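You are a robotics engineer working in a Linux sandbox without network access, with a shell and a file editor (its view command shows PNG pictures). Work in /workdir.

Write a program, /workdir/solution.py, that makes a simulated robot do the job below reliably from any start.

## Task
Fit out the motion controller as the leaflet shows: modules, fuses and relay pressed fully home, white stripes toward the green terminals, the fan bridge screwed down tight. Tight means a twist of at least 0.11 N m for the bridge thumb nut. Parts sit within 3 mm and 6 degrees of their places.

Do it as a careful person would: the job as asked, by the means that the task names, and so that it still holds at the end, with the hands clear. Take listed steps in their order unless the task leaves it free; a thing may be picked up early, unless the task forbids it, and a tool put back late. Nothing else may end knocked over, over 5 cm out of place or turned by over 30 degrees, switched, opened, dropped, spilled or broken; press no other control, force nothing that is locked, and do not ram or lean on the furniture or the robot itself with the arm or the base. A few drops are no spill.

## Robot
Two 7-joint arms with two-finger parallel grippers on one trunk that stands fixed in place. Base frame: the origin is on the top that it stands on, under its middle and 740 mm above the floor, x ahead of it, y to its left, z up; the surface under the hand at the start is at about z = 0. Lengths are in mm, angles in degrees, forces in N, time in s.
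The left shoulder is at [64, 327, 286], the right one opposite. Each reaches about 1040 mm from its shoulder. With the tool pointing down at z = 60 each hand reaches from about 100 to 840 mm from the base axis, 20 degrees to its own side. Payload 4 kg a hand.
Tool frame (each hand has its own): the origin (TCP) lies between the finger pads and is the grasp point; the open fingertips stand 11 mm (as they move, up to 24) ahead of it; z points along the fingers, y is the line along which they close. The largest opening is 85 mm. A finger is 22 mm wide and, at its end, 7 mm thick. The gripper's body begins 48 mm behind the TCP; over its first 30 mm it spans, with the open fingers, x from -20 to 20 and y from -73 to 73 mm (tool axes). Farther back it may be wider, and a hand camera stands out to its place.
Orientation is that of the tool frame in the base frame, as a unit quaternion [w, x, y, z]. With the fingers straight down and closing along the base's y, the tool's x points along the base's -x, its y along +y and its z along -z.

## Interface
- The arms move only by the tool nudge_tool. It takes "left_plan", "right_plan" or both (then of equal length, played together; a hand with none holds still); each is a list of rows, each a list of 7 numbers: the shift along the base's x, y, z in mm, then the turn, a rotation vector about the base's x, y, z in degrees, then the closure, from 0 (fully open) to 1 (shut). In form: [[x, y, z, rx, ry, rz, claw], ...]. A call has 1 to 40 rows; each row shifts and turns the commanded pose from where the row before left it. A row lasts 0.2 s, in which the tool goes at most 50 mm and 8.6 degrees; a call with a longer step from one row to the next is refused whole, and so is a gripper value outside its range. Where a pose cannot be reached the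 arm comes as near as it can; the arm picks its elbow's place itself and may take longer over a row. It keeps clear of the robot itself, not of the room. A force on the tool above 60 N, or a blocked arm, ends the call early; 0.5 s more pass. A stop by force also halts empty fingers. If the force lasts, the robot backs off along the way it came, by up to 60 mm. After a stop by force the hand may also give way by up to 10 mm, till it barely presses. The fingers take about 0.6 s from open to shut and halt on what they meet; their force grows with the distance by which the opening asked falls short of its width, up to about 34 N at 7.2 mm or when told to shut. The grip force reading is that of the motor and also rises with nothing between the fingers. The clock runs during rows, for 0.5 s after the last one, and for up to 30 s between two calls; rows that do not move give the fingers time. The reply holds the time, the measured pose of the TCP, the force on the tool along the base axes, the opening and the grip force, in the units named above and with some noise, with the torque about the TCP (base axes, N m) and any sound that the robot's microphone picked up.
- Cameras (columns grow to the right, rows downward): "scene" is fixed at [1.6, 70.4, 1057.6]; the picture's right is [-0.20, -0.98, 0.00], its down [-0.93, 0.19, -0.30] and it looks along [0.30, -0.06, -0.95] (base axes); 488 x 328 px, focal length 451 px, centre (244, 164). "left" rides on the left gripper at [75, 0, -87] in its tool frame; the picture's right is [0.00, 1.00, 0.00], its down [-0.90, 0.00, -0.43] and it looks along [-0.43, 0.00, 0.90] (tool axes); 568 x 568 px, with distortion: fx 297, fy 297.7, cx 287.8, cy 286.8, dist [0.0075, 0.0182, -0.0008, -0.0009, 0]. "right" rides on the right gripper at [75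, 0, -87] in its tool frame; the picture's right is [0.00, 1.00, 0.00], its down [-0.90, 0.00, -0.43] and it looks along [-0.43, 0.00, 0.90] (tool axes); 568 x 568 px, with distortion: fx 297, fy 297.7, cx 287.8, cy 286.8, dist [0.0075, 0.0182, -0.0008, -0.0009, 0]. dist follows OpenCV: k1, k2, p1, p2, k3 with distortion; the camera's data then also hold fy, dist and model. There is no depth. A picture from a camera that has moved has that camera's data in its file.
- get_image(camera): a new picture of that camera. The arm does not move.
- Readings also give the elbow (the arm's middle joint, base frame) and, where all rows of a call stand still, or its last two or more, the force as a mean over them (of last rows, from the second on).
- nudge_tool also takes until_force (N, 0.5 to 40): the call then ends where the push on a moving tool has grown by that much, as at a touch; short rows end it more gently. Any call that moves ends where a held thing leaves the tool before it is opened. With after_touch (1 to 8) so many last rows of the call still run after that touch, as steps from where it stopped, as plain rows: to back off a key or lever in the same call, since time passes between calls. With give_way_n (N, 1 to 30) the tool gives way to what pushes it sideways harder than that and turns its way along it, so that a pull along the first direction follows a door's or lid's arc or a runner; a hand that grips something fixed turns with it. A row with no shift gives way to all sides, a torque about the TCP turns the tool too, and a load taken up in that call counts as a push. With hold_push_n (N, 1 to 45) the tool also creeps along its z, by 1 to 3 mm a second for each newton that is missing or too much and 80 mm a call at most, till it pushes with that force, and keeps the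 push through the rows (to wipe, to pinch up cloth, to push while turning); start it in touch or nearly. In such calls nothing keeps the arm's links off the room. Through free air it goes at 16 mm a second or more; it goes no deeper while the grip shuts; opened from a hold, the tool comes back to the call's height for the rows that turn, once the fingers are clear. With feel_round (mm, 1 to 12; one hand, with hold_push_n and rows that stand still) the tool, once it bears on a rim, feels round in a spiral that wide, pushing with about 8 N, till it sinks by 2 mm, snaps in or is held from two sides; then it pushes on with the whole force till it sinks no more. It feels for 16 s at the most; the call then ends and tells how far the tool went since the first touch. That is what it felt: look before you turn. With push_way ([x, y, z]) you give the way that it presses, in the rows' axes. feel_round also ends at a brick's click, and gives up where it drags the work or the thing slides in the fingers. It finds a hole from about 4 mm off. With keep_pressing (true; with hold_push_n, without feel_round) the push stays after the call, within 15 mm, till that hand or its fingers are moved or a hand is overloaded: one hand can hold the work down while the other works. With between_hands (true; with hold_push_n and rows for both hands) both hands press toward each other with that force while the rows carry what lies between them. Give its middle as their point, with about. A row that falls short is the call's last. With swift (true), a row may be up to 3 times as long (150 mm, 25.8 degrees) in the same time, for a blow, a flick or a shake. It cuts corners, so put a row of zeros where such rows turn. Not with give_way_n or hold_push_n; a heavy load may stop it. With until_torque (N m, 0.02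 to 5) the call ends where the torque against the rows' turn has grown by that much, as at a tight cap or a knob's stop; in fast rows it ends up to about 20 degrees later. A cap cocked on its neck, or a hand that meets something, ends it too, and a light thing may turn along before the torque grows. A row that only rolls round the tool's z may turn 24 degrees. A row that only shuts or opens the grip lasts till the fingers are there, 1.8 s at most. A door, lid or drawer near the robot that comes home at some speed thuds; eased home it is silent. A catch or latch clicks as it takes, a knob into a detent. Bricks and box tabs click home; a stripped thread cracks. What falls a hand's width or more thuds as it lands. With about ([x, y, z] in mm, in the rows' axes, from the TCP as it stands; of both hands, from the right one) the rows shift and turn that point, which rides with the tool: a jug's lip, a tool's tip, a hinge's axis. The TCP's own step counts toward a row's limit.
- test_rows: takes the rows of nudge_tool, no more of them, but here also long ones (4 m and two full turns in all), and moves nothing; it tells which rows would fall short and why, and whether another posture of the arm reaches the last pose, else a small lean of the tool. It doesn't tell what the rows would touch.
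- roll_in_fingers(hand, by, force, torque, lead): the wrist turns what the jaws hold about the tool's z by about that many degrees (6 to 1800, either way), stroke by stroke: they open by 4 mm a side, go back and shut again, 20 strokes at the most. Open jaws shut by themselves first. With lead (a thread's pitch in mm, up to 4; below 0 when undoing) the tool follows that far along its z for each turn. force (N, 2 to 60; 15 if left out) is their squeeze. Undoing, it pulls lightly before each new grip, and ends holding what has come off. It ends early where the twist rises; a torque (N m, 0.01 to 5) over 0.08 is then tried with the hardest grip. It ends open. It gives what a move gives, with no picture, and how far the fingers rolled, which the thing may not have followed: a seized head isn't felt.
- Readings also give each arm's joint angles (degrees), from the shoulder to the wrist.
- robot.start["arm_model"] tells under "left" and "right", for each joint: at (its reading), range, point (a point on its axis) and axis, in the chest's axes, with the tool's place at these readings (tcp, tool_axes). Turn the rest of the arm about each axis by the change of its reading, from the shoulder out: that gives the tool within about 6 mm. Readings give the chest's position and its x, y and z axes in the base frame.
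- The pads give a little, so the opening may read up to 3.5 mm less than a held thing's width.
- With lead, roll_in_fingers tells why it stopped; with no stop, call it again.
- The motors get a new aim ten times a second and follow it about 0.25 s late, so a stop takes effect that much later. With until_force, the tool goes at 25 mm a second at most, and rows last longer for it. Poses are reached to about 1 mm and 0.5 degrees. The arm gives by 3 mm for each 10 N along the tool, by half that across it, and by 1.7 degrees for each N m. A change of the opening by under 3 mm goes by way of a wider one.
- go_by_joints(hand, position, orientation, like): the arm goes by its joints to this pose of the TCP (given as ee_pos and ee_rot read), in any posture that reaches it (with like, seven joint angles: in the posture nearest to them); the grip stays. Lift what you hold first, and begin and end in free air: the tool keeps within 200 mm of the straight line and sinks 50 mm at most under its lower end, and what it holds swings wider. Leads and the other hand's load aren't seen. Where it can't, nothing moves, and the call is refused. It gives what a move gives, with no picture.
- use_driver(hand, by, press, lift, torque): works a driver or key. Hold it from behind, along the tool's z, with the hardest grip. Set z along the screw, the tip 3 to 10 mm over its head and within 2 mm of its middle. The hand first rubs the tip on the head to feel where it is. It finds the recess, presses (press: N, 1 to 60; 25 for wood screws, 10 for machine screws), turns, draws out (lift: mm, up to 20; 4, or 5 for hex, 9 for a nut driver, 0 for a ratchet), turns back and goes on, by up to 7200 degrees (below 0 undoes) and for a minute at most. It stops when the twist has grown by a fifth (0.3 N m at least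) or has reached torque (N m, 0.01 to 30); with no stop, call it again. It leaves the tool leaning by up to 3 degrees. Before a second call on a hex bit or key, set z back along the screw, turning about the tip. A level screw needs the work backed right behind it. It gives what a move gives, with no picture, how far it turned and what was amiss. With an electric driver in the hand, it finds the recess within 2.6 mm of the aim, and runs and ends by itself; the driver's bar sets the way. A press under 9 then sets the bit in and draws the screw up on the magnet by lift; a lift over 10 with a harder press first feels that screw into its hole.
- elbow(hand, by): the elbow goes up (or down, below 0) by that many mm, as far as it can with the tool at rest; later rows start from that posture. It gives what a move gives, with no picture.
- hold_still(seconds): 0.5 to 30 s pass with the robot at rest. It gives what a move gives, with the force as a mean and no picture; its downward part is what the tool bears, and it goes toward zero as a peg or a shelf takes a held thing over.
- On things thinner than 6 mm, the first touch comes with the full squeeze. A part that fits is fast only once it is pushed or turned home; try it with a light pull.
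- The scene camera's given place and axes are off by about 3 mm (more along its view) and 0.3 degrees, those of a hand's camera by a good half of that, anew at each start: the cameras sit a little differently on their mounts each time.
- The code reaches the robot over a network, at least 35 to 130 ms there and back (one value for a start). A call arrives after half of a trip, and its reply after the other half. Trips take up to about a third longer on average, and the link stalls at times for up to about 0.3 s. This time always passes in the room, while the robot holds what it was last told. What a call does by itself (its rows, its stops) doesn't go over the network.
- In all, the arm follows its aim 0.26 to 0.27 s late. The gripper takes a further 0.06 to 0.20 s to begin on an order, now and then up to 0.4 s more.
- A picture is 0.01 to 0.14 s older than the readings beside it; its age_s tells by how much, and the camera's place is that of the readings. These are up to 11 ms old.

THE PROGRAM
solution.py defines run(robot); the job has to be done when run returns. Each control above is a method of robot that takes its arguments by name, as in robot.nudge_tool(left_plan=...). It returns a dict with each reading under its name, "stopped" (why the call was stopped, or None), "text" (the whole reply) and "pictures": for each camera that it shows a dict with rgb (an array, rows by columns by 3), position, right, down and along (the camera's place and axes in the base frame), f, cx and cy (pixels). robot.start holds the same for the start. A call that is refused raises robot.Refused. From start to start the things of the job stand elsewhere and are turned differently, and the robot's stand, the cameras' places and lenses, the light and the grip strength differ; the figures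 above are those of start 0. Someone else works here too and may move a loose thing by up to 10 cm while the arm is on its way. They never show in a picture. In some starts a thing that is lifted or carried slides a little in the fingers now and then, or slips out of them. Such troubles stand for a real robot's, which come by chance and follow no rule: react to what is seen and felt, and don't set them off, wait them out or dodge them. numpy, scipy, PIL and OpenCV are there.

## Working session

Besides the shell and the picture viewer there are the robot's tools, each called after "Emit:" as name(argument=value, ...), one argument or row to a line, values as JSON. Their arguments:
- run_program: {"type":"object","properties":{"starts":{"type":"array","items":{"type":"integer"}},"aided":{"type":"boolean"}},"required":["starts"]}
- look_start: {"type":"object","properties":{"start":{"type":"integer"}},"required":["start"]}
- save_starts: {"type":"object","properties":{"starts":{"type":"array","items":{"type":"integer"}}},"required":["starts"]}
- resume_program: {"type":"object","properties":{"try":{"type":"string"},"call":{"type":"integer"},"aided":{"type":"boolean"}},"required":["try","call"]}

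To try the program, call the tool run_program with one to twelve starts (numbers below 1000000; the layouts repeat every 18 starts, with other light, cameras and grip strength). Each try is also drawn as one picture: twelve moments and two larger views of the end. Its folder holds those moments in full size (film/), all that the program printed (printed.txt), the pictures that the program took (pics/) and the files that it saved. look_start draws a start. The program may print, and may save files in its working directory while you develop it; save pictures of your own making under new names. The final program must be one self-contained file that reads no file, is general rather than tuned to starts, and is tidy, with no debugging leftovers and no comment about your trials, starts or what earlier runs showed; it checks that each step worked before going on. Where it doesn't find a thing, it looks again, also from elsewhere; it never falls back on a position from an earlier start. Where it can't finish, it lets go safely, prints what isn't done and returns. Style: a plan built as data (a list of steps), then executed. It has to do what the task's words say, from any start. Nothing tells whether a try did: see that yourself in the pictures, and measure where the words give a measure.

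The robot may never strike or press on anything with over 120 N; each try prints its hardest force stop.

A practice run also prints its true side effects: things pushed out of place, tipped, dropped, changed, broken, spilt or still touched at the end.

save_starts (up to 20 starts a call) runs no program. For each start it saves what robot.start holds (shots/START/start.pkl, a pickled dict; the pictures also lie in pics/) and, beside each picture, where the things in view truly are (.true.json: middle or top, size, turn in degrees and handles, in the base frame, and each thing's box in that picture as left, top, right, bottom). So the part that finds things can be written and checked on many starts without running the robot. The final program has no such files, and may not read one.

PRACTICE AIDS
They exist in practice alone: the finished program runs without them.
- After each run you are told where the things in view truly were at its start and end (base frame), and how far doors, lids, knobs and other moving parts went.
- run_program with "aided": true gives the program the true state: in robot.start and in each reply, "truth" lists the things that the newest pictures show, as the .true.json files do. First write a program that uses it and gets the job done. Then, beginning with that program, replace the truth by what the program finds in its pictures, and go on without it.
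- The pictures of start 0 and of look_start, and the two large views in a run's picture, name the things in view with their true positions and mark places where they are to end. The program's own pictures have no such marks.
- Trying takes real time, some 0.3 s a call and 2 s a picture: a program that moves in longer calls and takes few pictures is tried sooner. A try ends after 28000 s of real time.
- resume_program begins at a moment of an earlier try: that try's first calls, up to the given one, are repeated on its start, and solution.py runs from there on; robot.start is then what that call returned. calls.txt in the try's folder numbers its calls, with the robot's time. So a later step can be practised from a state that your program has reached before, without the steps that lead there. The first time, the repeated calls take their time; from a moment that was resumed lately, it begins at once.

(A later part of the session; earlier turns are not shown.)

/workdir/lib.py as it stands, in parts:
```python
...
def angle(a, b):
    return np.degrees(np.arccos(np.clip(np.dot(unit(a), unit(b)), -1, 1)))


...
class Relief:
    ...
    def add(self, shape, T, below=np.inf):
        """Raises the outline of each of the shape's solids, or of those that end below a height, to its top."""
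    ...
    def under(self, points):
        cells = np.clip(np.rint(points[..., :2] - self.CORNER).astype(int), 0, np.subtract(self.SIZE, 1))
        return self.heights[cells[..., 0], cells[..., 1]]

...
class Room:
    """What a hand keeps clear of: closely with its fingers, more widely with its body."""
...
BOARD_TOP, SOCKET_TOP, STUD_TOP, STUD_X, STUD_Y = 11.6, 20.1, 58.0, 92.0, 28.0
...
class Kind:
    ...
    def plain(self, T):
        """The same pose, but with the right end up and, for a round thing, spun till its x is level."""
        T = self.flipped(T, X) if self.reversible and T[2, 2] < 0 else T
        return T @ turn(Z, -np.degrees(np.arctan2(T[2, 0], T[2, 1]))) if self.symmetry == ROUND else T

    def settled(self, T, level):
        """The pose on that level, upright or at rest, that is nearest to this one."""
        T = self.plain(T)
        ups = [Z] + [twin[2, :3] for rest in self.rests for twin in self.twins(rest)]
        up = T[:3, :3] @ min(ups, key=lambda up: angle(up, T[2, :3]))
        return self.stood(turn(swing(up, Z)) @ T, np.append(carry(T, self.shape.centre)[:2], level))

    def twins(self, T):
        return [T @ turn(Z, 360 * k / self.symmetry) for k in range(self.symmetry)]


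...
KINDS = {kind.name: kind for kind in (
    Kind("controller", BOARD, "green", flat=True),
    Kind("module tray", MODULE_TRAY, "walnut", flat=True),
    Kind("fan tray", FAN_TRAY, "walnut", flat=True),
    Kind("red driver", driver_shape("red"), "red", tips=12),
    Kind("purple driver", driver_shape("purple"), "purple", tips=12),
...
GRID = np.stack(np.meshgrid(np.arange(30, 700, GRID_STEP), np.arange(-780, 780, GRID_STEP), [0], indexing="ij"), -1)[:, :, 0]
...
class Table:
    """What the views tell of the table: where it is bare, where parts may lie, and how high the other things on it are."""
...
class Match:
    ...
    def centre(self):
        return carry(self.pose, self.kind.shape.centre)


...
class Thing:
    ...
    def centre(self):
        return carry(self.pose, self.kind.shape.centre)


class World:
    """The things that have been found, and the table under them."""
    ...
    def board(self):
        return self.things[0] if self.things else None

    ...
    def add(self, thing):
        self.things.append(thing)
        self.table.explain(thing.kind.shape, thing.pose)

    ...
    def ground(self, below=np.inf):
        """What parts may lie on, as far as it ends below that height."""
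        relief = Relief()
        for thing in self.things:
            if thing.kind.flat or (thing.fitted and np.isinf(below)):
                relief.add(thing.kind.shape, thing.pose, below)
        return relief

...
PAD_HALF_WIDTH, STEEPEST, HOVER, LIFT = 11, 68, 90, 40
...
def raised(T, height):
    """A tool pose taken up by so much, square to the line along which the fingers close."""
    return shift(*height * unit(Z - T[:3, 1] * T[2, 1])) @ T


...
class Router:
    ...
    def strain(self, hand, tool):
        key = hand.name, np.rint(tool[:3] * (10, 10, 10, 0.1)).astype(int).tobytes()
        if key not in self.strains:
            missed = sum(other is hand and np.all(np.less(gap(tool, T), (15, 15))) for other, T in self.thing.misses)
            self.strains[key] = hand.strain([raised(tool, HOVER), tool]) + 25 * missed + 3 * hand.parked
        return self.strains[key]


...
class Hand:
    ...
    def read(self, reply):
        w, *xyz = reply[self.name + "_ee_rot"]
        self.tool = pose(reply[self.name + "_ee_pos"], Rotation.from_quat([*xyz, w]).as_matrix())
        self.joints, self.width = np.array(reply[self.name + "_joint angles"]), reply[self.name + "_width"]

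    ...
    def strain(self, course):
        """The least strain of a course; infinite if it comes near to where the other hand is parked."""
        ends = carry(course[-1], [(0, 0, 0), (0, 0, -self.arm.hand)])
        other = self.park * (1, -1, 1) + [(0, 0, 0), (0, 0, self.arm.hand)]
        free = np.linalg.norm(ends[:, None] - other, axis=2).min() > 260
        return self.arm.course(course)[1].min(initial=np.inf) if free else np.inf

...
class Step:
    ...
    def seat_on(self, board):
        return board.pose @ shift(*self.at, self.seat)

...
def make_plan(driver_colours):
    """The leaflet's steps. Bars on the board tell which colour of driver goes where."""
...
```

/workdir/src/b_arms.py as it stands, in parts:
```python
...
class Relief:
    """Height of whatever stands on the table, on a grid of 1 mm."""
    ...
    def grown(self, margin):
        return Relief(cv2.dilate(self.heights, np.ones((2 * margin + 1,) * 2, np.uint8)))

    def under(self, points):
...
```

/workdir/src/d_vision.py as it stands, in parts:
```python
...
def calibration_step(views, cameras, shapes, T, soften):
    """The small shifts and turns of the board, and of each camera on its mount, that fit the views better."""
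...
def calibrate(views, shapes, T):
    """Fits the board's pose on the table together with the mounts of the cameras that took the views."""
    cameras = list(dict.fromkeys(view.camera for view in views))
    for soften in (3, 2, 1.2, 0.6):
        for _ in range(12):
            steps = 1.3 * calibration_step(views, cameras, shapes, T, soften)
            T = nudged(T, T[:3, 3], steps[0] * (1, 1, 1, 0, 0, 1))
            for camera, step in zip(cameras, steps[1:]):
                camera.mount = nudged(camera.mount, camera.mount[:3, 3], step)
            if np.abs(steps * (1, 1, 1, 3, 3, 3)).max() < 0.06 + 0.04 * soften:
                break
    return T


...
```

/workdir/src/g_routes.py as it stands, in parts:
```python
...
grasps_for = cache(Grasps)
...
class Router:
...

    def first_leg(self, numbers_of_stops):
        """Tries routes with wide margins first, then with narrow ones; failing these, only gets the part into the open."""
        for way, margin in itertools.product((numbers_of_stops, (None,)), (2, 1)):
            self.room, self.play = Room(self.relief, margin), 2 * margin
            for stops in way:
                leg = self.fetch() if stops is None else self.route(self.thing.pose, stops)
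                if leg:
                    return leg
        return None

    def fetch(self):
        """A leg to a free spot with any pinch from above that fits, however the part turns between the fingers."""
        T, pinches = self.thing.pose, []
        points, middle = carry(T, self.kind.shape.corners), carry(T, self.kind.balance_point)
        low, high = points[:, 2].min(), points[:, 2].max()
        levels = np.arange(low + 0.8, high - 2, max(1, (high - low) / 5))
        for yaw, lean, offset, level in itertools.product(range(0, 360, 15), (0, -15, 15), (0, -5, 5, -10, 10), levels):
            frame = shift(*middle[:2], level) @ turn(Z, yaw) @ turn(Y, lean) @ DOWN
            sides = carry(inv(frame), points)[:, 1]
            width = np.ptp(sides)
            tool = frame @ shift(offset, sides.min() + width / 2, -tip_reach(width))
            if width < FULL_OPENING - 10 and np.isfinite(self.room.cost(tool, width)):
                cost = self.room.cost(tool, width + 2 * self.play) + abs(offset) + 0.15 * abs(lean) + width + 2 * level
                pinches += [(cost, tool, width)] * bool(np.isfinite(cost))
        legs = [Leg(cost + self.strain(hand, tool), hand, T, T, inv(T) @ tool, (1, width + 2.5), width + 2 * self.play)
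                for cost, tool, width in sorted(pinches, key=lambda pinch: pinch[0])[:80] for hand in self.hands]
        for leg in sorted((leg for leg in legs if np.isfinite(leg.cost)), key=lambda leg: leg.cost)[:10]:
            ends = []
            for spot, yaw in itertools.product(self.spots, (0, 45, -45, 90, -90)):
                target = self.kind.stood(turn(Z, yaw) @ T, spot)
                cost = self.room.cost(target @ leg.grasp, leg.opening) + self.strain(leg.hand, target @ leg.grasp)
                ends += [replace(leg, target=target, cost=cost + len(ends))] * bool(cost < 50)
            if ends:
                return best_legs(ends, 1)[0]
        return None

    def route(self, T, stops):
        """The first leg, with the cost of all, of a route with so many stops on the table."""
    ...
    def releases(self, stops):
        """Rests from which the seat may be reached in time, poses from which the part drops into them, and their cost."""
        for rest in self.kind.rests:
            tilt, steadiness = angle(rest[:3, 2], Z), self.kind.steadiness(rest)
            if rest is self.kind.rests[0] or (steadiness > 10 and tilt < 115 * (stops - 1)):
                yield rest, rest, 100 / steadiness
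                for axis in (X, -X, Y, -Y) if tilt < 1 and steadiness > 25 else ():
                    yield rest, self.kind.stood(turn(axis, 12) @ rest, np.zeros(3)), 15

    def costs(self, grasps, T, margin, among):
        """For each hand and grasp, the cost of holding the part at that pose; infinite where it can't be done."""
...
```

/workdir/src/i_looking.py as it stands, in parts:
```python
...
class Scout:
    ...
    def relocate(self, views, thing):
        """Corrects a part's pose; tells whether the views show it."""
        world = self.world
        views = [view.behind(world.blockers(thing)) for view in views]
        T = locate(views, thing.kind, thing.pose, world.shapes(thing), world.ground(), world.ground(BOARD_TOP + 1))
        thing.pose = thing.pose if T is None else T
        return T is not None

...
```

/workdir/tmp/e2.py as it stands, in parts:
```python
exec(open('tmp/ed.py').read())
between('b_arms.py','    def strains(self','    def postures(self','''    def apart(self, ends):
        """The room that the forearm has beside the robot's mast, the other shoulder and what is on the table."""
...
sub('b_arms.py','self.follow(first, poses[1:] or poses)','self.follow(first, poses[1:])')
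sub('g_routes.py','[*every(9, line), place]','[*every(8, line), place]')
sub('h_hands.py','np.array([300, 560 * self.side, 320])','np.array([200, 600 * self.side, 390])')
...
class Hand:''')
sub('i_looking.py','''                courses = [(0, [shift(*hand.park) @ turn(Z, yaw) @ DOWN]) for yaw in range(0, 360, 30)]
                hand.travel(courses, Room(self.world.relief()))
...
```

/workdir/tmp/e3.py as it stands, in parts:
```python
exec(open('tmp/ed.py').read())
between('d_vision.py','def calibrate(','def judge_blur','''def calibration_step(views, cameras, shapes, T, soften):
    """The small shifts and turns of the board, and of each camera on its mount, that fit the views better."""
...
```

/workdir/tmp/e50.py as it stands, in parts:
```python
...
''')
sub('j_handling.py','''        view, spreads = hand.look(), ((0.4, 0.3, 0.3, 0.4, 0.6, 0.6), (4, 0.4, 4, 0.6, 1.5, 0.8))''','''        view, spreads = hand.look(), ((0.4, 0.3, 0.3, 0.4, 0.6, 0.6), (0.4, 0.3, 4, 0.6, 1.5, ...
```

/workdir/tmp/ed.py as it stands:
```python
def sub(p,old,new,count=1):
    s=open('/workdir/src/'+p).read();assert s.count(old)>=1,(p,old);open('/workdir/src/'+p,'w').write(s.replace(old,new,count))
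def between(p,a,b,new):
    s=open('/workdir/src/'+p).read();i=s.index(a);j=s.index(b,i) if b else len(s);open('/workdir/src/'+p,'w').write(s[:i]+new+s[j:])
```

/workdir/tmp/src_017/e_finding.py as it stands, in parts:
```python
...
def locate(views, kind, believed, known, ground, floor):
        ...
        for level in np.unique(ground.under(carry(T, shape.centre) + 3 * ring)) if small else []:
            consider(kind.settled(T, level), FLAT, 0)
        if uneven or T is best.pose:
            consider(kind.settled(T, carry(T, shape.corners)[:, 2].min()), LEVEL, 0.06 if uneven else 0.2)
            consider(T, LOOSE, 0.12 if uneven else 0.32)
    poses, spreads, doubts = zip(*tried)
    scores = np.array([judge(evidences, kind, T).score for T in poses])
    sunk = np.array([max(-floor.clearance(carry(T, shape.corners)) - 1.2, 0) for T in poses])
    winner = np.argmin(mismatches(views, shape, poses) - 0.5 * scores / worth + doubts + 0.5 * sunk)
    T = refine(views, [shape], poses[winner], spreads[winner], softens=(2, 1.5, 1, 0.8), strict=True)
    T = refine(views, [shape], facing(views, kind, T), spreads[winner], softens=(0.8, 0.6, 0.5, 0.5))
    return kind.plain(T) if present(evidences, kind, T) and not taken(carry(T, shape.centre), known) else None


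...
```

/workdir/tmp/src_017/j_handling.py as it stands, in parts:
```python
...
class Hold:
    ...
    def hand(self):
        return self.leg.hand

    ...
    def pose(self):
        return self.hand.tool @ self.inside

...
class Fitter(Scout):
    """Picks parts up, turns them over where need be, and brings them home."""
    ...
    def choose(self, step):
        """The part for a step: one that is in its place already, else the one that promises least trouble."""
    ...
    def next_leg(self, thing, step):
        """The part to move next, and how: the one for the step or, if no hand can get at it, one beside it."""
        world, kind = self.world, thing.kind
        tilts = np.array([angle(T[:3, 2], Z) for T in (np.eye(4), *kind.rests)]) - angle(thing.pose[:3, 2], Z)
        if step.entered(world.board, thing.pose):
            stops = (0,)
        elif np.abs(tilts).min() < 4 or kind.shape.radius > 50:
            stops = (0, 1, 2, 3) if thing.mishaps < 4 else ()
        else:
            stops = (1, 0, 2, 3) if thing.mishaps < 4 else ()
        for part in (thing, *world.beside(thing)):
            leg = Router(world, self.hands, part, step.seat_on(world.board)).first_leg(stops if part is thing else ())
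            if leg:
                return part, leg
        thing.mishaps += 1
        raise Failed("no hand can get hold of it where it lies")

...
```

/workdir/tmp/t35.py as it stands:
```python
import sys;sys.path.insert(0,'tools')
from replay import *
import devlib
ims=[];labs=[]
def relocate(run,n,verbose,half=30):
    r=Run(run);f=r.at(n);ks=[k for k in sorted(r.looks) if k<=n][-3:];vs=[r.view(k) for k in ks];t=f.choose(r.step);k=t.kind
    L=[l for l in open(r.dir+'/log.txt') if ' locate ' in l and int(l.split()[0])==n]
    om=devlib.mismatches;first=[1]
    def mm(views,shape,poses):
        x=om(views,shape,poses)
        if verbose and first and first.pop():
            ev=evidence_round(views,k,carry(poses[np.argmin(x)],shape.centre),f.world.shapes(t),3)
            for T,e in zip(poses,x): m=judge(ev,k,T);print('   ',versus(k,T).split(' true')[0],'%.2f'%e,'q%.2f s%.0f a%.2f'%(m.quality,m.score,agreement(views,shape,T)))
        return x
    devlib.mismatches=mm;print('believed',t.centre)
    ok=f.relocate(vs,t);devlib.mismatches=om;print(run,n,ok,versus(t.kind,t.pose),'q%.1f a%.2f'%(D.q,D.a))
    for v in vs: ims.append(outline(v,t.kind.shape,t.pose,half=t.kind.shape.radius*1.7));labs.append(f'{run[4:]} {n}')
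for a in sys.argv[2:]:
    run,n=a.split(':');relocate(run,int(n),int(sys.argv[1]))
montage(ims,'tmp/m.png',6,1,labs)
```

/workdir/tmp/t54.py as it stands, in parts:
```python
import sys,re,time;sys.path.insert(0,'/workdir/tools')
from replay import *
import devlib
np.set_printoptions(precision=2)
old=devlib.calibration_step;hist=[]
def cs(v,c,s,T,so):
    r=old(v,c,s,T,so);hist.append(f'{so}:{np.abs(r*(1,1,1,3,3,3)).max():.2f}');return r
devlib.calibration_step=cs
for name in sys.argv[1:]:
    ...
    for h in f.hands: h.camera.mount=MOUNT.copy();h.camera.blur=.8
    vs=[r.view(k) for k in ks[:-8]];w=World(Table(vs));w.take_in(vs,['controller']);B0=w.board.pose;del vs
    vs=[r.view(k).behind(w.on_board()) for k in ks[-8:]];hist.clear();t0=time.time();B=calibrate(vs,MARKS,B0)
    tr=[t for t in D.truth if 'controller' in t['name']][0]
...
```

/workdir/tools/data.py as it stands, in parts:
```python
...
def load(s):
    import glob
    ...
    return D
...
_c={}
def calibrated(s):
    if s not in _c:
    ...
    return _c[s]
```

```bash
cd /workdir; python - <<'EOF'
exec(open('tmp/ed.py').read())
sub('d_vision.py','for soften in (3, 2, 1.2, 0.6):','for soften in (6, 3.5, 2, 1.2, 0.6):')
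sub('d_vision.py','steps = 1.3 *','steps = 1.5 *')
EOF
tools/dev.sh; sed -i 's/B0=w.board.pose;/B0=shift(*np.random.default_rng(int(name)).choice([-2,2],2))@w.board.pose;/' tmp/t54.py; export OMP_NUM_THREADS=1; python tmp/t54.py 30 34 19 23 20 21 > tmp/o1.txt & python tmp/t54.py 22 25 27 29 33 35 > tmp/o2.txt; wait; cat tmp/o1.txt tmp/o2.txt;  python tmp/t35.py 1 017_start34:739
```

```text
30 moved [2.41 0.23] err [-0.12 -0.01] z-0.14 vs old [array([0.62, 0.17]), array([3.57, 0.37])] mount [array([1.41, 0.02]), array([3.72, 0.31])] 40s
     6:0.78 6:0.60 6:0.47 6:0.49 6:0.50 6:0.44 6:0.40 6:0.40 6:0.40 6:0.43 6:0.42 6:0.42 3.5:0.69 3.5:0.61 3.5:0.56 3.5:0.49 3.5:0.41 3.5:0.37 3.5:0.34 3.5:0.31 3.5:0.26 3.5:0.18 3.5:0.13 2:0.42 2:0.18 2:0.08 1.2:0.10 1.2:0.05 0.6:0.05
34 moved [2.71 0.28] err [-0.07  0.08] z-0.11 vs old [array([0.56, 0.14]), array([0.09, 0.04])] mount [array([1.89, 0.33]), array([1.31, 0.05])] 46s
     6:0.74 6:0.53 6:0.39 6:0.52 6:0.54 6:0.51 6:0.45 6:0.38 6:0.23 6:0.33 6:0.29 6:0.20 3.5:0.68 3.5:0.31 3.5:0.29 3.5:0.30 3.5:0.30 3.5:0.30 3.5:0.37 3.5:0.45 3.5:0.47 3.5:0.41 3.5:0.50 3.5:0.44 2:0.48 2:0.35 2:0.25 2:0.17 2:0.08 1.2:0.15 1.2:0.07 1.2:0.04 0.6:0.08 0.6:0.06 0.6:0.03
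19 moved [4.53 0.16] err [-0.28  0.26] z-0.03 vs old [array([1.82, 0.39]), array([0.5 , 0.29])] mount [array([2.87, 0.19]), array([1.65, 0.17])] 50s
     6:0.92 6:0.64 6:0.46 6:0.37 6:0.33 6:0.37 6:0.40 6:0.31 6:0.32 6:0.32 6:0.30 6:0.27 3.5:1.28 3.5:0.84 3.5:0.80 3.5:0.49 3.5:0.37 3.5:0.37 3.5:0.41 3.5:0.45 3.5:0.48 3.5:0.47 3.5:0.50 3.5:0.58 2:1.08 2:1.19 2:1.25 2:0.81 2:0.54 2:0.27 2:0.11 2:0.05 1.2:0.18 1.2:0.11 1.2:0.03 0.6:0.08 0.6:0.05
23 moved [0.97 0.08] err [-0.2   0.08] z-0.10 vs old [array([0.35, 0.1 ]), array([1.39, 0.28])] mount [array([2.45, 0.18]), array([5.13, 0.22])] 39s
     6:0.64 6:0.59 6:0.44 6:0.30 6:0.23 6:0.24 6:0.25 6:0.25 6:0.29 6:0.29 6:0.28 6:0.28 3.5:0.59 3.5:0.37 3.5:0.31 3.5:0.34 3.5:0.40 3.5:0.36 3.5:0.29 3.5:0.22 3.5:0.15 3.5:0.11 2:0.20 2:0.12 2:0.08 1.2:0.10 1.2:0.07 0.6:0.07 0.6:0.04
20 moved [3.81 0.01] err [-0.06  0.06] z0.03 vs old [array([0.11, 0.03]), array([0.07, 0.02])] mount [array([2.55, 0.21]), array([2.33, 0.21])] 39s
     6:0.65 6:0.67 6:0.57 6:0.53 6:0.51 6:0.40 6:0.46 6:0.27 6:0.21 6:0.21 6:0.11 3.5:0.44 3.5:0.48 3.5:0.55 3.5:0.53 3.5:0.44 3.5:0.32 3.5:0.22 3.5:0.26 3.5:0.18 3.5:0.10 2:0.18 2:0.12 2:0.08 1.2:0.10 1.2:0.11 1.2:0.05 0.6:0.08 0.6:0.04
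21 moved [3.2  0.09] err [-0.17 -0.46] z-0.18 vs old [array([0.28, 0.11]), array([0.27, 0.14])] mount [array([1.45, 0.08]), array([2.34, 0.21])] 41s
     6:0.90 6:0.49 6:0.39 6:0.44 6:0.40 6:0.39 6:0.49 6:0.56 6:0.57 6:0.54 6:0.49 6:0.48 3.5:0.51 3.5:0.45 3.5:0.38 3.5:0.52 3.5:0.59 3.5:0.56 3.5:0.51 3.5:0.38 3.5:0.28 3.5:0.19 3.5:0.13 2:0.25 2:0.10 2:0.06 1.2:0.13 1.2:0.10 1.2:0.04 0.6:0.06 0.6:0.06 0.6:0.02
22 moved [4.24 0.21] err [-0.15  0.06] z-0.04 vs old [array([0.09, 0.02]), array([0.08, 0.02])] mount [array([1.34, 0.13]), array([2.13, 0.13])] 34s
     6:0.58 6:0.57 6:0.67 6:0.57 6:0.58 6:0.46 6:0.32 6:0.25 6:0.22 6:0.14 3.5:0.69 3.5:0.56 3.5:0.48 3.5:0.41 3.5:0.35 3.5:0.28 3.5:0.22 3.5:0.17 3.5:0.13 2:0.25 2:0.11 2:0.08 1.2:0.13 1.2:0.06 0.6:0.05
25 moved [4.7  0.21] err [-0.05  0.05] z0.14 vs old [array([0.31, 0.09]), array([0.27, 0.07])] mount [array([2.94, 0.14]), array([2.72, 0.14])] 41s
     6:0.50 6:0.34 6:0.41 6:0.34 6:0.30 6:0.24 6:0.39 6:0.48 6:0.31 6:0.32 6:0.34 6:0.32 3.5:0.46 3.5:0.37 3.5:0.35 3.5:0.21 3.5:0.28 3.5:0.32 3.5:0.42 3.5:0.50 3.5:0.48 3.5:0.35 3.5:0.39 3.5:0.28 2:0.37 2:0.13 2:0.06 1.2:0.11 1.2:0.06 0.6:0.07 0.6:0.03
27 moved [2.62 0.06] err [-0.01  0.3 ] z0.13 vs old [array([0.4 , 0.11]), array([0.16, 0.06])] mount [array([2.32, 0.22]), array([3.56, 0.04])] 25s
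     6:0.63 6:0.34 6:0.27 6:0.36 6:0.37 6:0.33 6:0.27 6:0.22 6:0.15 3.5:0.47 3.5:0.32 3.5:0.23 3.5:0.15 3.5:0.10 2:0.48 2:0.15 2:0.05 1.2:0.10 1.2:0.04 0.6:0.10 0.6:0.03
29 moved [4.13 0.09] err [-0.43  0.31] z0.13 vs old [array([0.37, 0.14]), array([0.39, 0.16])] mount [array([2.4 , 0.13]), array([2.27, 0.13])] 42s
     6:0.68 6:0.60 6:0.46 6:0.41 6:0.34 6:0.35 6:0.35 6:0.24 6:0.29 6:0.25 6:0.29 6:0.26 3.5:0.77 3.5:0.62 3.5:0.55 3.5:0.47 3.5:0.60 3.5:0.72 3.5:0.72 3.5:0.75 3.5:0.77 3.5:0.62 3.5:0.51 3.5:0.38 2:0.60 2:0.26 2:0.08 1.2:0.17 1.2:0.07 1.2:0.03 0.6:0.07 0.6:0.06 0.6:0.02
33 moved [2.6  0.33] err [ 0.34 -0.14] z0.41 vs old [array([0.23, 0.08]), array([0.15, 0.06])] mount [array([3.33, 0.29]), array([3.36, 0.27])] 45s
     6:0.57 6:0.53 6:0.53 6:0.55 6:0.57 6:0.60 6:0.60 6:0.57 6:0.54 6:0.44 6:0.37 6:0.31 3.5:0.92 3.5:0.73 3.5:0.61 3.5:0.45 3.5:0.31 3.5:0.21 3.5:0.15 3.5:0.10 2:0.54 2:0.15 2:0.07 1.2:0.43 1.2:0.14 1.2:0.05 0.6:0.24 0.6:0.07 0.6:0.04
35 moved [3.16 0.05] err [0.13 0.34] z-0.06 vs old [array([0.08, 0.01]), array([0.13, 0.03])] mount [array([2.9 , 0.22]), array([2.11, 0.13])] 37s
     6:0.46 6:0.42 6:0.41 6:0.58 6:0.52 6:0.45 6:0.32 6:0.21 6:0.21 6:0.25 6:0.29 6:0.28 3.5:0.41 3.5:0.47 3.5:0.44 3.5:0.36 3.5:0.30 3.5:0.22 3.5:0.16 3.5:0.10 2:0.22 2:0.11 2:0.05 1.2:0.10 1.2:0.05 0.6:0.07 0.6:0.03
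believed [406.97 255.1   12.04]
    [407.53 255.84   9.53] T0 yaw-80 | err [-0.47 -0.16 -0.47] 1.00 q2.27 s2788 a0.85
    [407.55 255.85   9.5 ] T0 yaw-80 | err [-0.45 -0.15 -0.5 ] 1.00 q2.27 s2793 a0.85
    [407.61 255.87   9.65] T1 yaw-80 | err [-0.39 -0.13 -0.35] 1.00 q2.29 s2811 a0.85
    [407.64 255.93   9.5 ] T0 yaw100 | err [-0.36 -0.07 -0.5 ] 1.61 q1.65 s2115 a0.59
    [407.63 255.93   9.37] T0 yaw100 | err [-0.37 -0.07 -0.63] 1.61 q1.63 s2090 a0.59
    [407.96 255.91   9.71] T1 yaw100 | err [-0.04 -0.09 -0.29] 1.60 q1.78 s2257 a0.59
    [407.8  256.61   9.5 ] T180 yaw-80 | err [-0.2   0.61 -0.5 ] 3.15 q-0.60 s-764 a0.33
    [407.77 256.5    9.01] T180 yaw-80 | err [-0.23  0.5  -0.99] 3.14 q-0.60 s-769 a0.34
    [407.5  255.93   9.35] T171 yaw-80 | err [-0.5  -0.07 -0.65] 3.13 q-0.55 s-665 a0.34
    [407.78 256.62   9.5 ] T180 yaw100 | err [-0.22  0.62 -0.5 ] 3.15 q-0.60 s-759 a0.34
    [407.76 256.5    9.1 ] T180 yaw100 | err [-0.24  0.5  -0.9 ] 3.14 q-0.64 s-812 a0.34
    [407.53 256.01   9.57] T172 yaw100 | err [-0.47  0.01 -0.43] 3.14 q-0.52 s-656 a0.33
017_start34 739 False [406.97 255.1   12.04] T9 yaw-87 | err [-1.03 -0.9   2.04] true T0 yaw-80.0 q-0.6 a0.34
```

View /workdir/tmp/m.png

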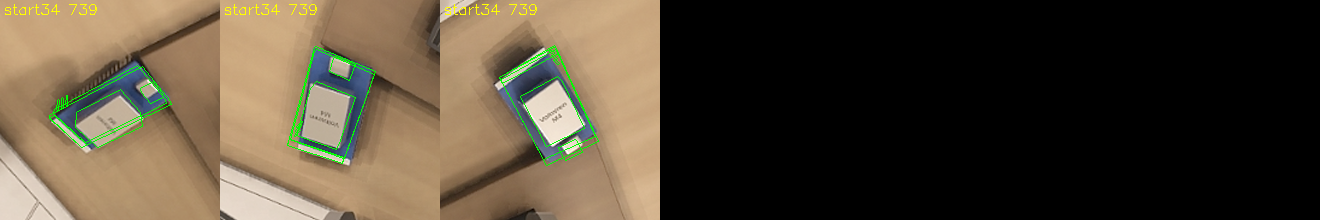

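```bash
cd /workdir; python - <<'EOF'
exec(open('tmp/ed.py').read())
sub('d_vision.py','''    for soften in (6, 3.5, 2, 1.2, 0.6):
        for _ in range(12):
            steps = 1.5 * calibration_step(views, cameras, shapes, T, soften)
''','''    for soften, momentum in ((3.5, 0.65), (2, 0.45), (1.2, 0.2), (0.6, 0.2)):
        steps = 0
        for _ in range(25):
            steps = momentum * steps + 1.3 * calibration_step(views, cameras, shapes, T, soften)
''')
sub('b_arms.py','''        return Relief(cv2.dilate(self.heights, np.ones((2 * margin + 1,) * 2, np.uint8)))
''','''        grow = cv2.dilate if margin > 0 else cv2.erode
        return Relief(grow(self.heights, np.ones((2 * abs(margin) + 1,) * 2, np.uint8)))
''')
sub('e_finding.py','''doubts + 0.5 * sunk)''','''doubts + np.minimum(0.5 * sunk, 0.7))''')
sub('i_looking.py','world.ground(BOARD_TOP + 1))','world.ground(BOARD_TOP + 1).grown(-2))')
EOF
tools/dev.sh; export OMP_NUM_THREADS=1; python tmp/t54.py 30 34 19 23 20 21 > tmp/o1.txt & python tmp/t54.py 22 25 27 29 33 35 > tmp/o2.txt; wait; cat tmp/o1.txt tmp/o2.txt;  python tmp/t35.py 0 017_start34:739; cat tmp/t44.py
```

```text
30 moved [2.41 0.23] err [-0.13 -0.01] z-0.15 vs old [array([0.6 , 0.17]), array([3.57, 0.36])] mount [array([1.41, 0.02]), array([3.72, 0.31])] 30s
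     3.5:0.74 3.5:0.65 3.5:0.49 3.5:0.89 3.5:0.65 3.5:0.43 3.5:0.47 3.5:0.46 3.5:0.41 3.5:0.33 3.5:0.23 3.5:0.20 3.5:0.17 3.5:0.13 3.5:0.13 3.5:0.07 3.5:0.08 2:0.45 2:0.21 2:0.09 2:0.10 1.2:0.09 1.2:0.04 0.6:0.06
34 moved [2.7  0.28] err [-0.07  0.08] z-0.11 vs old [array([0.56, 0.14]), array([0.09, 0.04])] mount [array([1.9 , 0.34]), array([1.32, 0.05])] 33s
     3.5:0.57 3.5:0.66 3.5:0.48 3.5:0.39 3.5:0.32 3.5:0.44 3.5:0.55 3.5:0.59 3.5:0.36 3.5:0.36 3.5:0.29 3.5:0.26 3.5:0.22 3.5:0.33 3.5:0.26 3.5:0.08 3.5:0.12 2:0.28 2:0.24 2:0.12 2:0.10 2:0.05 1.2:0.16 1.2:0.07 0.6:0.09 0.6:0.07 0.6:0.03
19 moved [4.53 0.16] err [-0.28  0.27] z-0.03 vs old [array([1.79, 0.39]), array([0.49, 0.29])] mount [array([2.85, 0.19]), array([1.63, 0.17])] 40s
     3.5:0.86 3.5:0.72 3.5:0.53 3.5:0.47 3.5:0.49 3.5:0.47 3.5:0.53 3.5:0.60 3.5:0.94 3.5:1.19 3.5:1.12 3.5:0.86 3.5:0.75 3.5:0.87 3.5:0.59 3.5:0.57 3.5:0.54 3.5:0.59 3.5:0.51 3.5:0.31 3.5:0.17 3.5:0.20 3.5:0.17 3.5:0.18 3.5:0.15 2:0.66 2:0.29 2:0.11 2:0.20 2:0.12 2:0.06 1.2:0.13 1.2:0.11 1.2:0.05 0.6:0.07 0.6:0.03
23 moved [0.97 0.08] err [-0.21  0.08] z-0.13 vs old [array([0.3 , 0.08]), array([1.42, 0.3 ])] mount [array([2.46, 0.17]), array([5.13, 0.22])] 20s
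     3.5:1.26 3.5:1.03 3.5:0.50 3.5:0.72 3.5:0.86 3.5:0.44 3.5:0.25 3.5:0.36 3.5:0.31 3.5:0.14 3.5:0.10 3.5:0.17 2:0.27 2:0.13 2:0.11 2:0.08 2:0.06 1.2:0.10 1.2:0.04 0.6:0.06
20 moved [3.81 0.01] err [-0.06  0.06] z0.04 vs old [array([0.11, 0.03]), array([0.06, 0.01])] mount [array([2.55, 0.21]), array([2.31, 0.21])] 24s
     3.5:0.63 3.5:0.63 3.5:0.29 3.5:0.32 3.5:0.36 3.5:0.49 3.5:0.42 3.5:0.51 3.5:0.35 3.5:0.27 3.5:0.37 3.5:0.41 3.5:0.30 3.5:0.15 3.5:0.08 3.5:0.14 2:0.21 2:0.15 2:0.16 2:0.13 2:0.04 1.2:0.09 1.2:0.09 1.2:0.04 0.6:0.07 0.6:0.04
21 moved [3.2  0.09] err [-0.17 -0.46] z-0.18 vs old [array([0.3 , 0.12]), array([0.28, 0.14])] mount [array([1.44, 0.07]), array([2.34, 0.2 ])] 27s
     3.5:0.61 3.5:0.60 3.5:0.43 3.5:0.61 3.5:0.57 3.5:0.57 3.5:0.81 3.5:0.75 3.5:0.30 3.5:0.33 3.5:0.48 3.5:0.49 3.5:0.27 3.5:0.22 3.5:0.18 3.5:0.16 3.5:0.11 3.5:0.09 2:0.31 2:0.15 2:0.11 2:0.09 2:0.06 2:0.06 1.2:0.10 1.2:0.05 0.6:0.09 0.6:0.04
22 moved [4.24 0.21] err [-0.16  0.06] z-0.06 vs old [array([0.11, 0.01]), array([0.1 , 0.02])] mount [array([1.36, 0.13]), array([2.13, 0.12])] 32s
     3.5:0.57 3.5:0.52 3.5:0.44 3.5:0.19 3.5:0.56 3.5:0.59 3.5:0.42 3.5:0.31 3.5:0.33 3.5:0.32 3.5:0.21 3.5:0.21 3.5:0.26 3.5:0.19 3.5:0.11 3.5:0.08 3.5:0.12 2:0.20 2:0.11 2:0.14 2:0.10 2:0.04 1.2:0.11 1.2:0.03 0.6:0.05
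25 moved [4.71 0.21] err [-0.06  0.05] z0.12 vs old [array([0.26, 0.08]), array([0.26, 0.07])] mount [array([2.97, 0.15]), array([2.73, 0.14])] 31s
     3.5:0.70 3.5:0.52 3.5:0.38 3.5:0.70 3.5:0.50 3.5:0.38 3.5:0.42 3.5:0.45 3.5:0.50 3.5:0.41 3.5:0.44 3.5:0.61 3.5:0.48 3.5:0.24 3.5:0.28 3.5:0.42 3.5:0.33 3.5:0.13 3.5:0.09 3.5:0.15 2:0.21 2:0.10 2:0.08 1.2:0.13 1.2:0.08 1.2:0.03 0.6:0.06
27 moved [2.62 0.06] err [-0.02  0.31] z0.14 vs old [array([0.41, 0.11]), array([0.18, 0.05])] mount [array([2.31, 0.21]), array([3.55, 0.04])] 23s
     3.5:1.32 3.5:0.63 3.5:0.59 3.5:1.16 3.5:0.62 3.5:0.39 3.5:0.48 3.5:0.60 3.5:0.26 3.5:0.27 3.5:0.12 3.5:0.09 3.5:0.10 3.5:0.08 2:0.30 2:0.15 2:0.08 2:0.11 1.2:0.08 0.6:0.14 0.6:0.04 0.6:0.02
29 moved [4.13 0.09] err [-0.43  0.31] z0.13 vs old [array([0.37, 0.13]), array([0.4 , 0.16])] mount [array([2.42, 0.13]), array([2.26, 0.13])] 35s
     3.5:0.88 3.5:0.73 3.5:0.54 3.5:0.61 3.5:0.88 3.5:0.94 3.5:0.91 3.5:1.14 3.5:1.32 3.5:0.96 3.5:0.44 3.5:0.29 3.5:0.66 3.5:0.68 3.5:0.48 3.5:0.21 3.5:0.18 3.5:0.20 3.5:0.21 3.5:0.19 3.5:0.15 3.5:0.12 3.5:0.08 3.5:0.07 2:0.29 2:0.18 2:0.09 2:0.06 1.2:0.11 1.2:0.04 0.6:0.07 0.6:0.05 0.6:0.03
33 moved [2.61 0.33] err [ 0.33 -0.14] z0.42 vs old [array([0.27, 0.09]), array([0.19, 0.07])] mount [array([3.32, 0.29]), array([3.35, 0.27])] 25s
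     3.5:0.74 3.5:0.64 3.5:0.65 3.5:0.37 3.5:0.52 3.5:0.45 3.5:0.38 3.5:0.22 3.5:0.25 3.5:0.39 3.5:0.23 3.5:0.09 3.5:0.14 2:0.65 2:0.26 2:0.11 2:0.14 2:0.09 2:0.07 1.2:0.40 1.2:0.15 1.2:0.04 0.6:0.19 0.6:0.08 0.6:0.02
35 moved [3.16 0.05] err [0.13 0.34] z-0.06 vs old [array([0.09, 0.01]), array([0.15, 0.04])] mount [array([2.91, 0.22]), array([2.13, 0.13])] 19s
     3.5:1.01 3.5:0.69 3.5:0.43 3.5:0.54 3.5:0.83 3.5:0.69 3.5:0.41 3.5:0.25 3.5:0.35 3.5:0.39 3.5:0.28 3.5:0.18 3.5:0.12 3.5:0.17 2:0.20 2:0.18 2:0.09 2:0.06 1.2:0.12 1.2:0.03 0.6:0.07 0.6:0.03
believed [406.97 255.1   12.04]
017_start34 739 True [407.57 255.87   9.5 ] T0 yaw-80 | err [-0.43 -0.13 -0.5 ] true T0 yaw-80.0 q2.3 a0.00
import sys;sys.path.insert(0,'/workdir/tools')
from replay import *
ims=[]
for a in sys.argv[1:]:
    name,n=a.split(':');n=int(n);r=Run('017_start'+name if len(name)<3 else name);f=r.at(n-1)
    views=r.views(0,n)[-3:] if 0 else [r.view(k) for k in sorted(r.looks) if k<=n][-3:] if 0 else [r.view(k) for k in [k for k in sorted(r.looks) if k<=n][-3:]]
    t=f.choose(r.step);ok=f.relocate(views,t);print(a,ok,versus(t.kind,t.pose),views[0].camera.blur)
    for v in views: ims+=[crop(v,t.centre,t.kind.shape.radius*1.4,200)[0],outline(v,t.kind.shape,t.pose,half=t.kind.shape.radius*1.4,size=200)]
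montage(ims,'tmp/m.png',6,1)
```

```bash
cd /workdir; python - <<'EOF'
exec(open('tmp/ed.py').read())
sub('g_routes.py','tilt < 115 * (stops - 1)):\n                yield rest, rest, 100 / steadiness','tilt < 118 * (stops - 1)):\n                yield rest, rest, 100 / steadiness')
sub('g_routes.py','''            for stops in way:
''','''            for stops in way if way == (None,) or self.seat_in_reach() else ():
''')
sub('g_routes.py','''    def fetch(self):''','''    def seat_in_reach(self):
        grasps = grasps_for(self.kind, self.kind.tips is not None)
        return any(np.isfinite(self.costs(grasps, T, 2, np.isfinite(grasps.costs))).any() for T in self.kind.twins(self.seat))

    def fetch(self):''')
between('g_routes.py','    def first_leg','    def seat_in_reach','''    def first_leg(self, numbers_of_stops):
        """Tries routes with wide margins first, then with narrow ones; failing these, only gets the part into the open."""
        for routed, margin in itertools.product((True, False), (2, 1)):
            self.room, self.play = Room(self.relief, margin), 2 * margin
            if routed:
                legs = (self.route(self.thing.pose, stops) for stops in numbers_of_stops if self.seat_in_reach())
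                leg = next(filter(None, legs), None)
            else:
                leg = self.fetch()
            if leg:
                return leg
        return None

''')
sub('g_routes.py','''            for spot, yaw in itertools.product(self.spots, (0, 45, -45, 90, -90)):
''','''            for spot, yaw in itertools.product(elsewhere, (0, 45, -45, 90, -90)):
''')
sub('g_routes.py','''        for leg in sorted((leg for leg in legs if np.isfinite(leg.cost)), key=lambda leg: leg.cost)[:10]:
''','''        elsewhere = [spot for spot in self.spots if np.linalg.norm(spot - middle) > 50]
        for leg in sorted((leg for leg in legs if np.isfinite(leg.cost)), key=lambda leg: leg.cost)[:10]:
''')
sub('j_handling.py','(0, 1, 2, 3)','(0, 1, 2)')
sub('j_handling.py','(1, 0, 2, 3)','(1, 0, 2)')
EOF
tools/dev.sh; cat > tmp/t55.py <<'EOF'
import sys,time;sys.path.insert(0,'tools')
from data import *
import data,lib
class R: pass
def tl(T): return round(angle(T[:3,2],-Z)*np.sign(T[2,0]+1e-9))
def world(s):
    r=R();r.start=pickle.load(open(f'shots/{s}/start.pkl','rb'));r.Refused=KeyError;F=Fitter(r)
    if not os.path.exists(f'tmp/table{s}.pkl'):
        truth,V,B=calibrated(s);pickle.dump(vars(Table([v for v in V if v.tag=='survey'])),open(f'tmp/table{s}.pkl','wb'));data._c.clear()
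    t=Table.__new__(Table);vars(t).update(pickle.load(open(f'tmp/table{s}.pkl','rb')));W=F.world=World(t)
    for n,T in pickle.load(open(f'tmp/exact{s}.pkl','rb')): W.add(Thing(KINDS[n],T))
    return F
def go(F,t,step):
    t0=time.time();txt=''
    for k in range(6):
        tilt=angle(t.pose[:3,2],Z)
        try: p,leg=F.next_leg(t,step)
        except Failed as e: txt+=' FAIL';leg=None;break
        txt+=f" {'' if p is t else p.kind.name+'*'}{leg.hand.name[0]}T{tilt:.0f}[{tl(leg.start@leg.grasp)},{tl(leg.target@leg.grasp)}]c{leg.cost:.0f}+{leg.whole_cost-leg.cost:.0f}"+('z' if abs(leg.grasp[2,1])>.9 else '')+('F' if leg.widths[0]==1 else '')
        if leg.last: break
        p.pose=p.kind.settled(leg.target,0);txt+=f"@{p.centre[0]:.0f},{p.centre[1]:.0f}"
    else: txt+=' FAIL'
    return f"{step.part}:{txt} {time.time()-t0:.0f}s",k,leg
import os
if __name__=='__main__':
  for s in map(int,sys.argv[1:]):
    F=world(s);W=F.world;out=[]
    for step in make_plan(['red','purple','red','purple','purple']):
        try: t=F.choose(step)
        except Failed: continue
        t.pose=t.kind.plain(t.pose);txt,k,leg=go(F,t,step);t.pose=step.seat_on(W.board);t.fitted=True
        if 'FAIL' in txt or leg.whole_cost>70 or k>1: out.append(txt)
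    print(s,'; '.join(out),flush=True)
EOF
export OMP_NUM_THREADS=1; (timeout 570 python tmp/t55.py 15 16 0 1 2 3 4 5 6 > tmp/o1.txt 2>&1 & timeout 570 python tmp/t55.py 7 8 9 10 11 12 13 14 17 > tmp/o2.txt 2>&1; wait); cat tmp/o1.txt tmp/o2.txt
```

```text
Traceback (most recent call last):
  File "/workdir/tmp/t55.py", line 27, in <module>
    F=world(s);W=F.world;out=[]
  File "/workdir/tmp/t55.py", line 9, in world
    truth,V,B=calibrated(s);pickle.dump(vars(Table([v for v in V if v.tag=='survey'])),open(f'tmp/table{s}.pkl','wb'));data._c.clear()
              ~~~~~~~~~~^^^
  File "/workdir/tools/data.py", line 60, in calibrated
    D=load(s);cams,V=views(D);T,c=pickle.load(open('/workdir/tmp/cal.pkl','rb'))[s]
  File "/workdir/tools/data.py", line 8, in load
    D=pickle.load(open(sorted(glob.glob(f'/workdir/runs/00[89]_start{s}/shots.pkl'))[0],'rb'))
                       ~~~~~~~~~~~~~~~~~~~~~~~~~~~~~~~~~~~~~~~~~~~~~~~~~~~~~~~~~~~~~^^^
IndexError: list index out of range
Traceback (most recent call last):
  File "/workdir/tmp/t55.py", line 27, in <module>
    F=world(s);W=F.world;out=[]
  File "/workdir/tmp/t55.py", line 9, in world
    truth,V,B=calibrated(s);pickle.dump(vars(Table([v for v in V if v.tag=='survey'])),open(f'tmp/table{s}.pkl','wb'));data._c.clear()
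              ~~~~~~~~~~^^^
  File "/workdir/tools/data.py", line 60, in calibrated
    D=load(s);cams,V=views(D);T,c=pickle.load(open('/workdir/tmp/cal.pkl','rb'))[s]
  File "/workdir/tools/data.py", line 8, in load
    D=pickle.load(open(sorted(glob.glob(f'/workdir/runs/00[89]_start{s}/shots.pkl'))[0],'rb'))
                       ~~~~~~~~~~~~~~~~~~~~~~~~~~~~~~~~~~~~~~~~~~~~~~~~~~~~~~~~~~~~~^^^
IndexError: list index out of range
```

```bash
cd /workdir; ls runs | tr '\n' ' '; ls tmp/exact*; ls shots
```

```text
002_start1 003_start0 004_start0 005_start0 006_start0 006_start1 007_start1 007_start10 007_start12 008_start0 008_start10 008_start12 008_start13 008_start16 008_start17 008_start2 008_start3 008_start4 008_start5 008_start6 008_start9 009_start0 010_start0 011_start0 011_start4 012_start0 013_start0 013_start4 014_start1 014_start10 014_start12 014_start13 014_start14 014_start16 014_start17 014_start2 014_start3 014_start6 014_start8 014_start9 015_start4 016_start0 016_start13 016_start16 016_start2 016_start6 016_start9 017_start19 017_start20 017_start21 017_start22 017_start23 017_start25 017_start27 017_start29 017_start30 017_start33 017_start34 017_start35 tmp/exact0.pkl
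tmp/exact10.pkl
tmp/exact12.pkl
tmp/exact13.pkl
tmp/exact16.pkl
tmp/exact17.pkl
tmp/exact2.pkl
tmp/exact3.pkl
tmp/exact4.pkl
tmp/exact5.pkl
tmp/exact6.pkl
tmp/exact9.pkl
0
1
10
11
12
13
14
15
16
17
2
3
4
5
6
7
8
9
```

```bash
cd /workdir; python - <<'EOF'
s=open('tmp/t55.py').read()
s=s.replace("""    if not os.path.exists(f'tmp/table{s}.pkl'):""","""    if s in RUNS:
        S=pickle.load(open(min(glob.glob(f'runs/{RUNS[s]}/state*.pkl'),key=lambda p:int(p.split('state')[1][:-4])),'rb'));t=Table.__new__(Table)
        for k,v in S['table'].items(): setattr(t,k,np.unpackbits(v)[:GRID[...,0].size].reshape(GRID.shape[:2])>0)
        W=F.world=World(t);W.things=[Thing(KINDS[x[0]],x[1]) for x in S['things']];g=W.ground()
        for x in W.loose: x.pose=x.kind.settled(x.pose,float(g.under(x.centre)))
        return F
    if not os.path.exists(f'tmp/table{s}.pkl'):""").replace("class R: pass","class R: pass\nimport glob\nRUNS={1:'017_start19',7:'017_start25',8:'014_start8',11:'017_start29',14:'014_start14',15:'017_start33'}")
open('tmp/t55.py','w').write(s)
EOF
export OMP_NUM_THREADS=1; (timeout 570 python tmp/t55.py 15 16 0 1 2 3 4 5 6 > tmp/o1.txt 2>&1 & timeout 570 python tmp/t55.py 7 8 9 10 11 12 13 14 17 > tmp/o2.txt 2>&1; wait); cat tmp/o1.txt tmp/o2.txt
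```

```text
15 blue fuse: lT87[0,0]c11+3zF@354,195 rT87[3,3]c62+3@354,195 rT87[47,-40]c39+6 9s; spacer: rT0[0,0]c2+2F@450,-651 rT0[0,0]c3+2F@387,-690 rT0[0,0]c3+0F@453,-651 rT0[0,0]c3+2F@387,-690 rT0[0,0]c3+0F@453,-651 rT0[0,0]c3+2F@387,-690 FAIL 8s; thumb nut: lT0[-15,-15]c2+3F@282,195 rT0[0,0]c2+0F@354,195 rT0[0,0]c2+0F@282,195 rT0[0,0]c2+0F@354,195 rT0[0,0]c2+0F@282,195 rT0[0,0]c2+0F@354,195 FAIL 12s
16 purple driver: lT0[0,0]c18+61 0s; blue fuse: rT87[-17,-17]c151+3@300,-372 rT87[67,-20]c100+22 10s; relay: lT90[40,40]c209+4@375,543 lT90[-30,60]c154+15@420,597 lT0[0,0]c33+60 5s; radio: lT0[0,0]c46+60 0s; thumb nut: lT0[0,0]c57+23 1s; thumb nut: lT0[0,0]c57+16 0s
0 purple driver: lT0[-30,-30]c109+1@318,501 lT0[0,0]c20+61 4s; blue fuse: rT87[57,-30]c74+24 1s; yellow fuse: lT87[-37,50]c41+60 1s
1 yellow fuse: lT87[0,0]c9+2zF@396,330 lT87[-3,-3]c79+4@396,330 rT87[57,-30]c49+6 7s; relay: lT90[0,0]c97+3@246,-87 lT90[-30,60]c67+14@246,-87 lT0[0,0]c9+0 9s; thumb nut: rT179[61,-30]c121+6@384,-561 rT90[60,-30]c53+13@384,-561 rT0[0,0]c14+1 18s
2 blue fuse: lT87[-3,-3]c94+4@390,294 rT87[57,-30]c66+9 5s; relay: lT90[0,0]c62+2@420,294 lT90[-30,60]c49+4@417,294 lT0[0,0]c8+3 3s; thumb nut: rT179[50,-40]c130+10@384,-561 rT90[-20,58]c60+14@384,-561 rT0[0,0]c14+1 11s
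3 red driver: rT180[-30,42]c105+3@420,303 lT108[-38,58]c70+6@420,303 lT0[0,0]c10+3 5s; relay: lT68[12,-10]c87+2@420,303 lT90[-30,60]c50+20@420,303 lT0[0,0]c8+4 3s
4 blue fuse: lT87[-3,-3]c107+2@390,192 lT87[57,-30]c71+19 6s; yellow fuse: lT87[57,-30]c55+18 1s
5 blue fuse: lT87[-17,-17]c177+1@273,444 lT87[67,-20]c83+68 7s; yellow fuse: lT87[57,-30]c57+18 1s
6 spacer: lT1[1,0]c60+14 1s
7 blue fuse: rT87[-23,-23]c147+2@456,-396 rT87[67,-20]c93+20 9s; yellow fuse: rT87[47,-40]c77+19 2s; relay: lT90[10,10]c74+1@483,237 lT90[-40,50]c46+10@483,237 lT0[0,0]c8+7 4s; spacer: lT0[0,0]c58+23 0s
8 red driver: lT97[-3,-3]c98+1@420,291 lT97[57,-40]c59+14@420,291 lT0[0,0]c10+1 8s; blue fuse: lT87[7,7]c104+5@210,-186 rT87[57,-30]c67+14 5s; fan bridge: FAIL 1s
9 purple driver: rT97[13,13]c117+1@378,291 lT97[47,-38]c83+7@378,291 lT0[0,0]c19+3 9s; radio: rT180[-20,53]c160+14@291,294 lT107[-47,61]c105+14@294,294 rT0[0,0]c11+6 6s; thumb nut: rT179[-40,50]c156+9@387,-564 rT90[50,-40]c91+12@387,-564 rT0[0,0]c43+12 12s
10 red driver: lT0[0,0]c49+21 0s; purple driver: lT180[-20,52]c119+6@420,444 lT108[-38,58]c73+7@417,444 lT0[0,0]c17+3 7s; blue fuse: rT87[-7,-7]c140+4@171,72 lT87[57,-30]c87+10 7s; yellow fuse: lT87[47,-40]c79+5 1s
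11 blue fuse: lT87[-7,-7]c113+2@279,507 lT87[67,-20]c65+24 11s
12 blue fuse: lT87[-7,-7]c108+1@369,342 rT87[57,-30]c73+15 6s; yellow fuse: rT87[0,0]c41+10F@282,342 lT87[-33,-33]c107+1@282,342 rT87[57,-30]c47+16 9s; relay: rT90[10,10]c117+2@282,342 lT90[60,-30]c81+17@354,342 lT0[0,0]c12+3 7s
13 purple driver: lT0[-30,-30]c128+1@252,516 lT0[0,0]c45+74 5s; blue fuse: lT87[-3,-3]c161+2@399,603 rT87[57,-30]c114+29 7s; radio: lT180[-20,53]c116+16@420,495 lT107[-37,58]c71+9@417,495 lT0[0,0]c10+1 8s
14 blue fuse: rT87[-7,-7]c101+2@165,-72 lT87[57,-30]c66+15 7s; relay: rT180[-30,60]c146+10@321,294 lT90[-30,60]c55+60@321,294 rT0[0,0]c13+4 6s; radio: FAIL 5s; fan bridge: rT98[-15,-15]c2+1zF@417,-585 rT98[0,0]c15+2zF@294,315 rT98[0,0]c49+13zF@369,315 lT98[0,0]c2+3zF@420,363 lT98[0,0]c2+0zF@411,315 lT98[0,0]c7+0zF@420,384 FAIL 9s
17 purple driver: rT0[0,0]c66+29 0s
```

```bash
cd /workdir; cat > tmp/t56.py <<'EOF'
import sys;sys.path.insert(0,'tmp')
from t55 import *
np.set_printoptions(suppress=True, linewidth=200, precision=1)
for s in range(18):
    F=world(s);W=F.world;B=W.board.pose;out=[]
    for step in make_plan(['red','purple','red','purple','purple']):
        k=KINDS[step.part]
        if 'fuse' in k.name: continue
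        g=grasps_for(k,True);S=step.seat_on(W.board)
        c=[min(h.strain([raised(T@t,HOVER),T@t]) for T in k.twins(S) for t in g.tools) for h in F.hands]
        if min(c)>25: out.append(f'{step} {S[:2,3]} {np.array(c)}')
    print(s,B[:2,3],round(np.degrees(np.arctan2(B[1,0],B[0,0]))),*out,sep=' | ',flush=True)
EOF
OMP_NUM_THREADS=1 python tmp/t56.py
```

```text
0 | [302.9  44. ] | -177
1 | [ 376.  -153.7] | -111
2 | [ 337.9 -150. ] | -90
3 | [ 349.8 -154.5] | -94
4 | [ 337.8 -250. ] | -90
5 | [287.8   0.1] | -90
6 | [ 254.9 -137.6] | -174 | spacer (second stud) [ 166.2 -174.9] [27.2  inf] | thumb nut (second stud) [ 166.2 -174.9] [27.2  inf]
7 | [288.1   0. ] | -90
8 | [ 378.1 -145.8] | 92
9 | [ 370.1 -184.7] | 180
10 | [337.9  -0.1] | -90
11 | [297.7 -14.7] | -95
12 | [ 337.8 -100.1] | -90
13 | [337.6  68.7] | -90
14 | [ 337.8 -150. ] | -90
15 | [ 331.4 -253.1] | 84 | spacer (first stud) [ 293.2 -341.4] [inf inf] | thumb nut (first stud) [ 293.2 -341.4] [inf inf]
16 | [230.   97.1] | -148
17 | [342.1 -46.7] | -89
```

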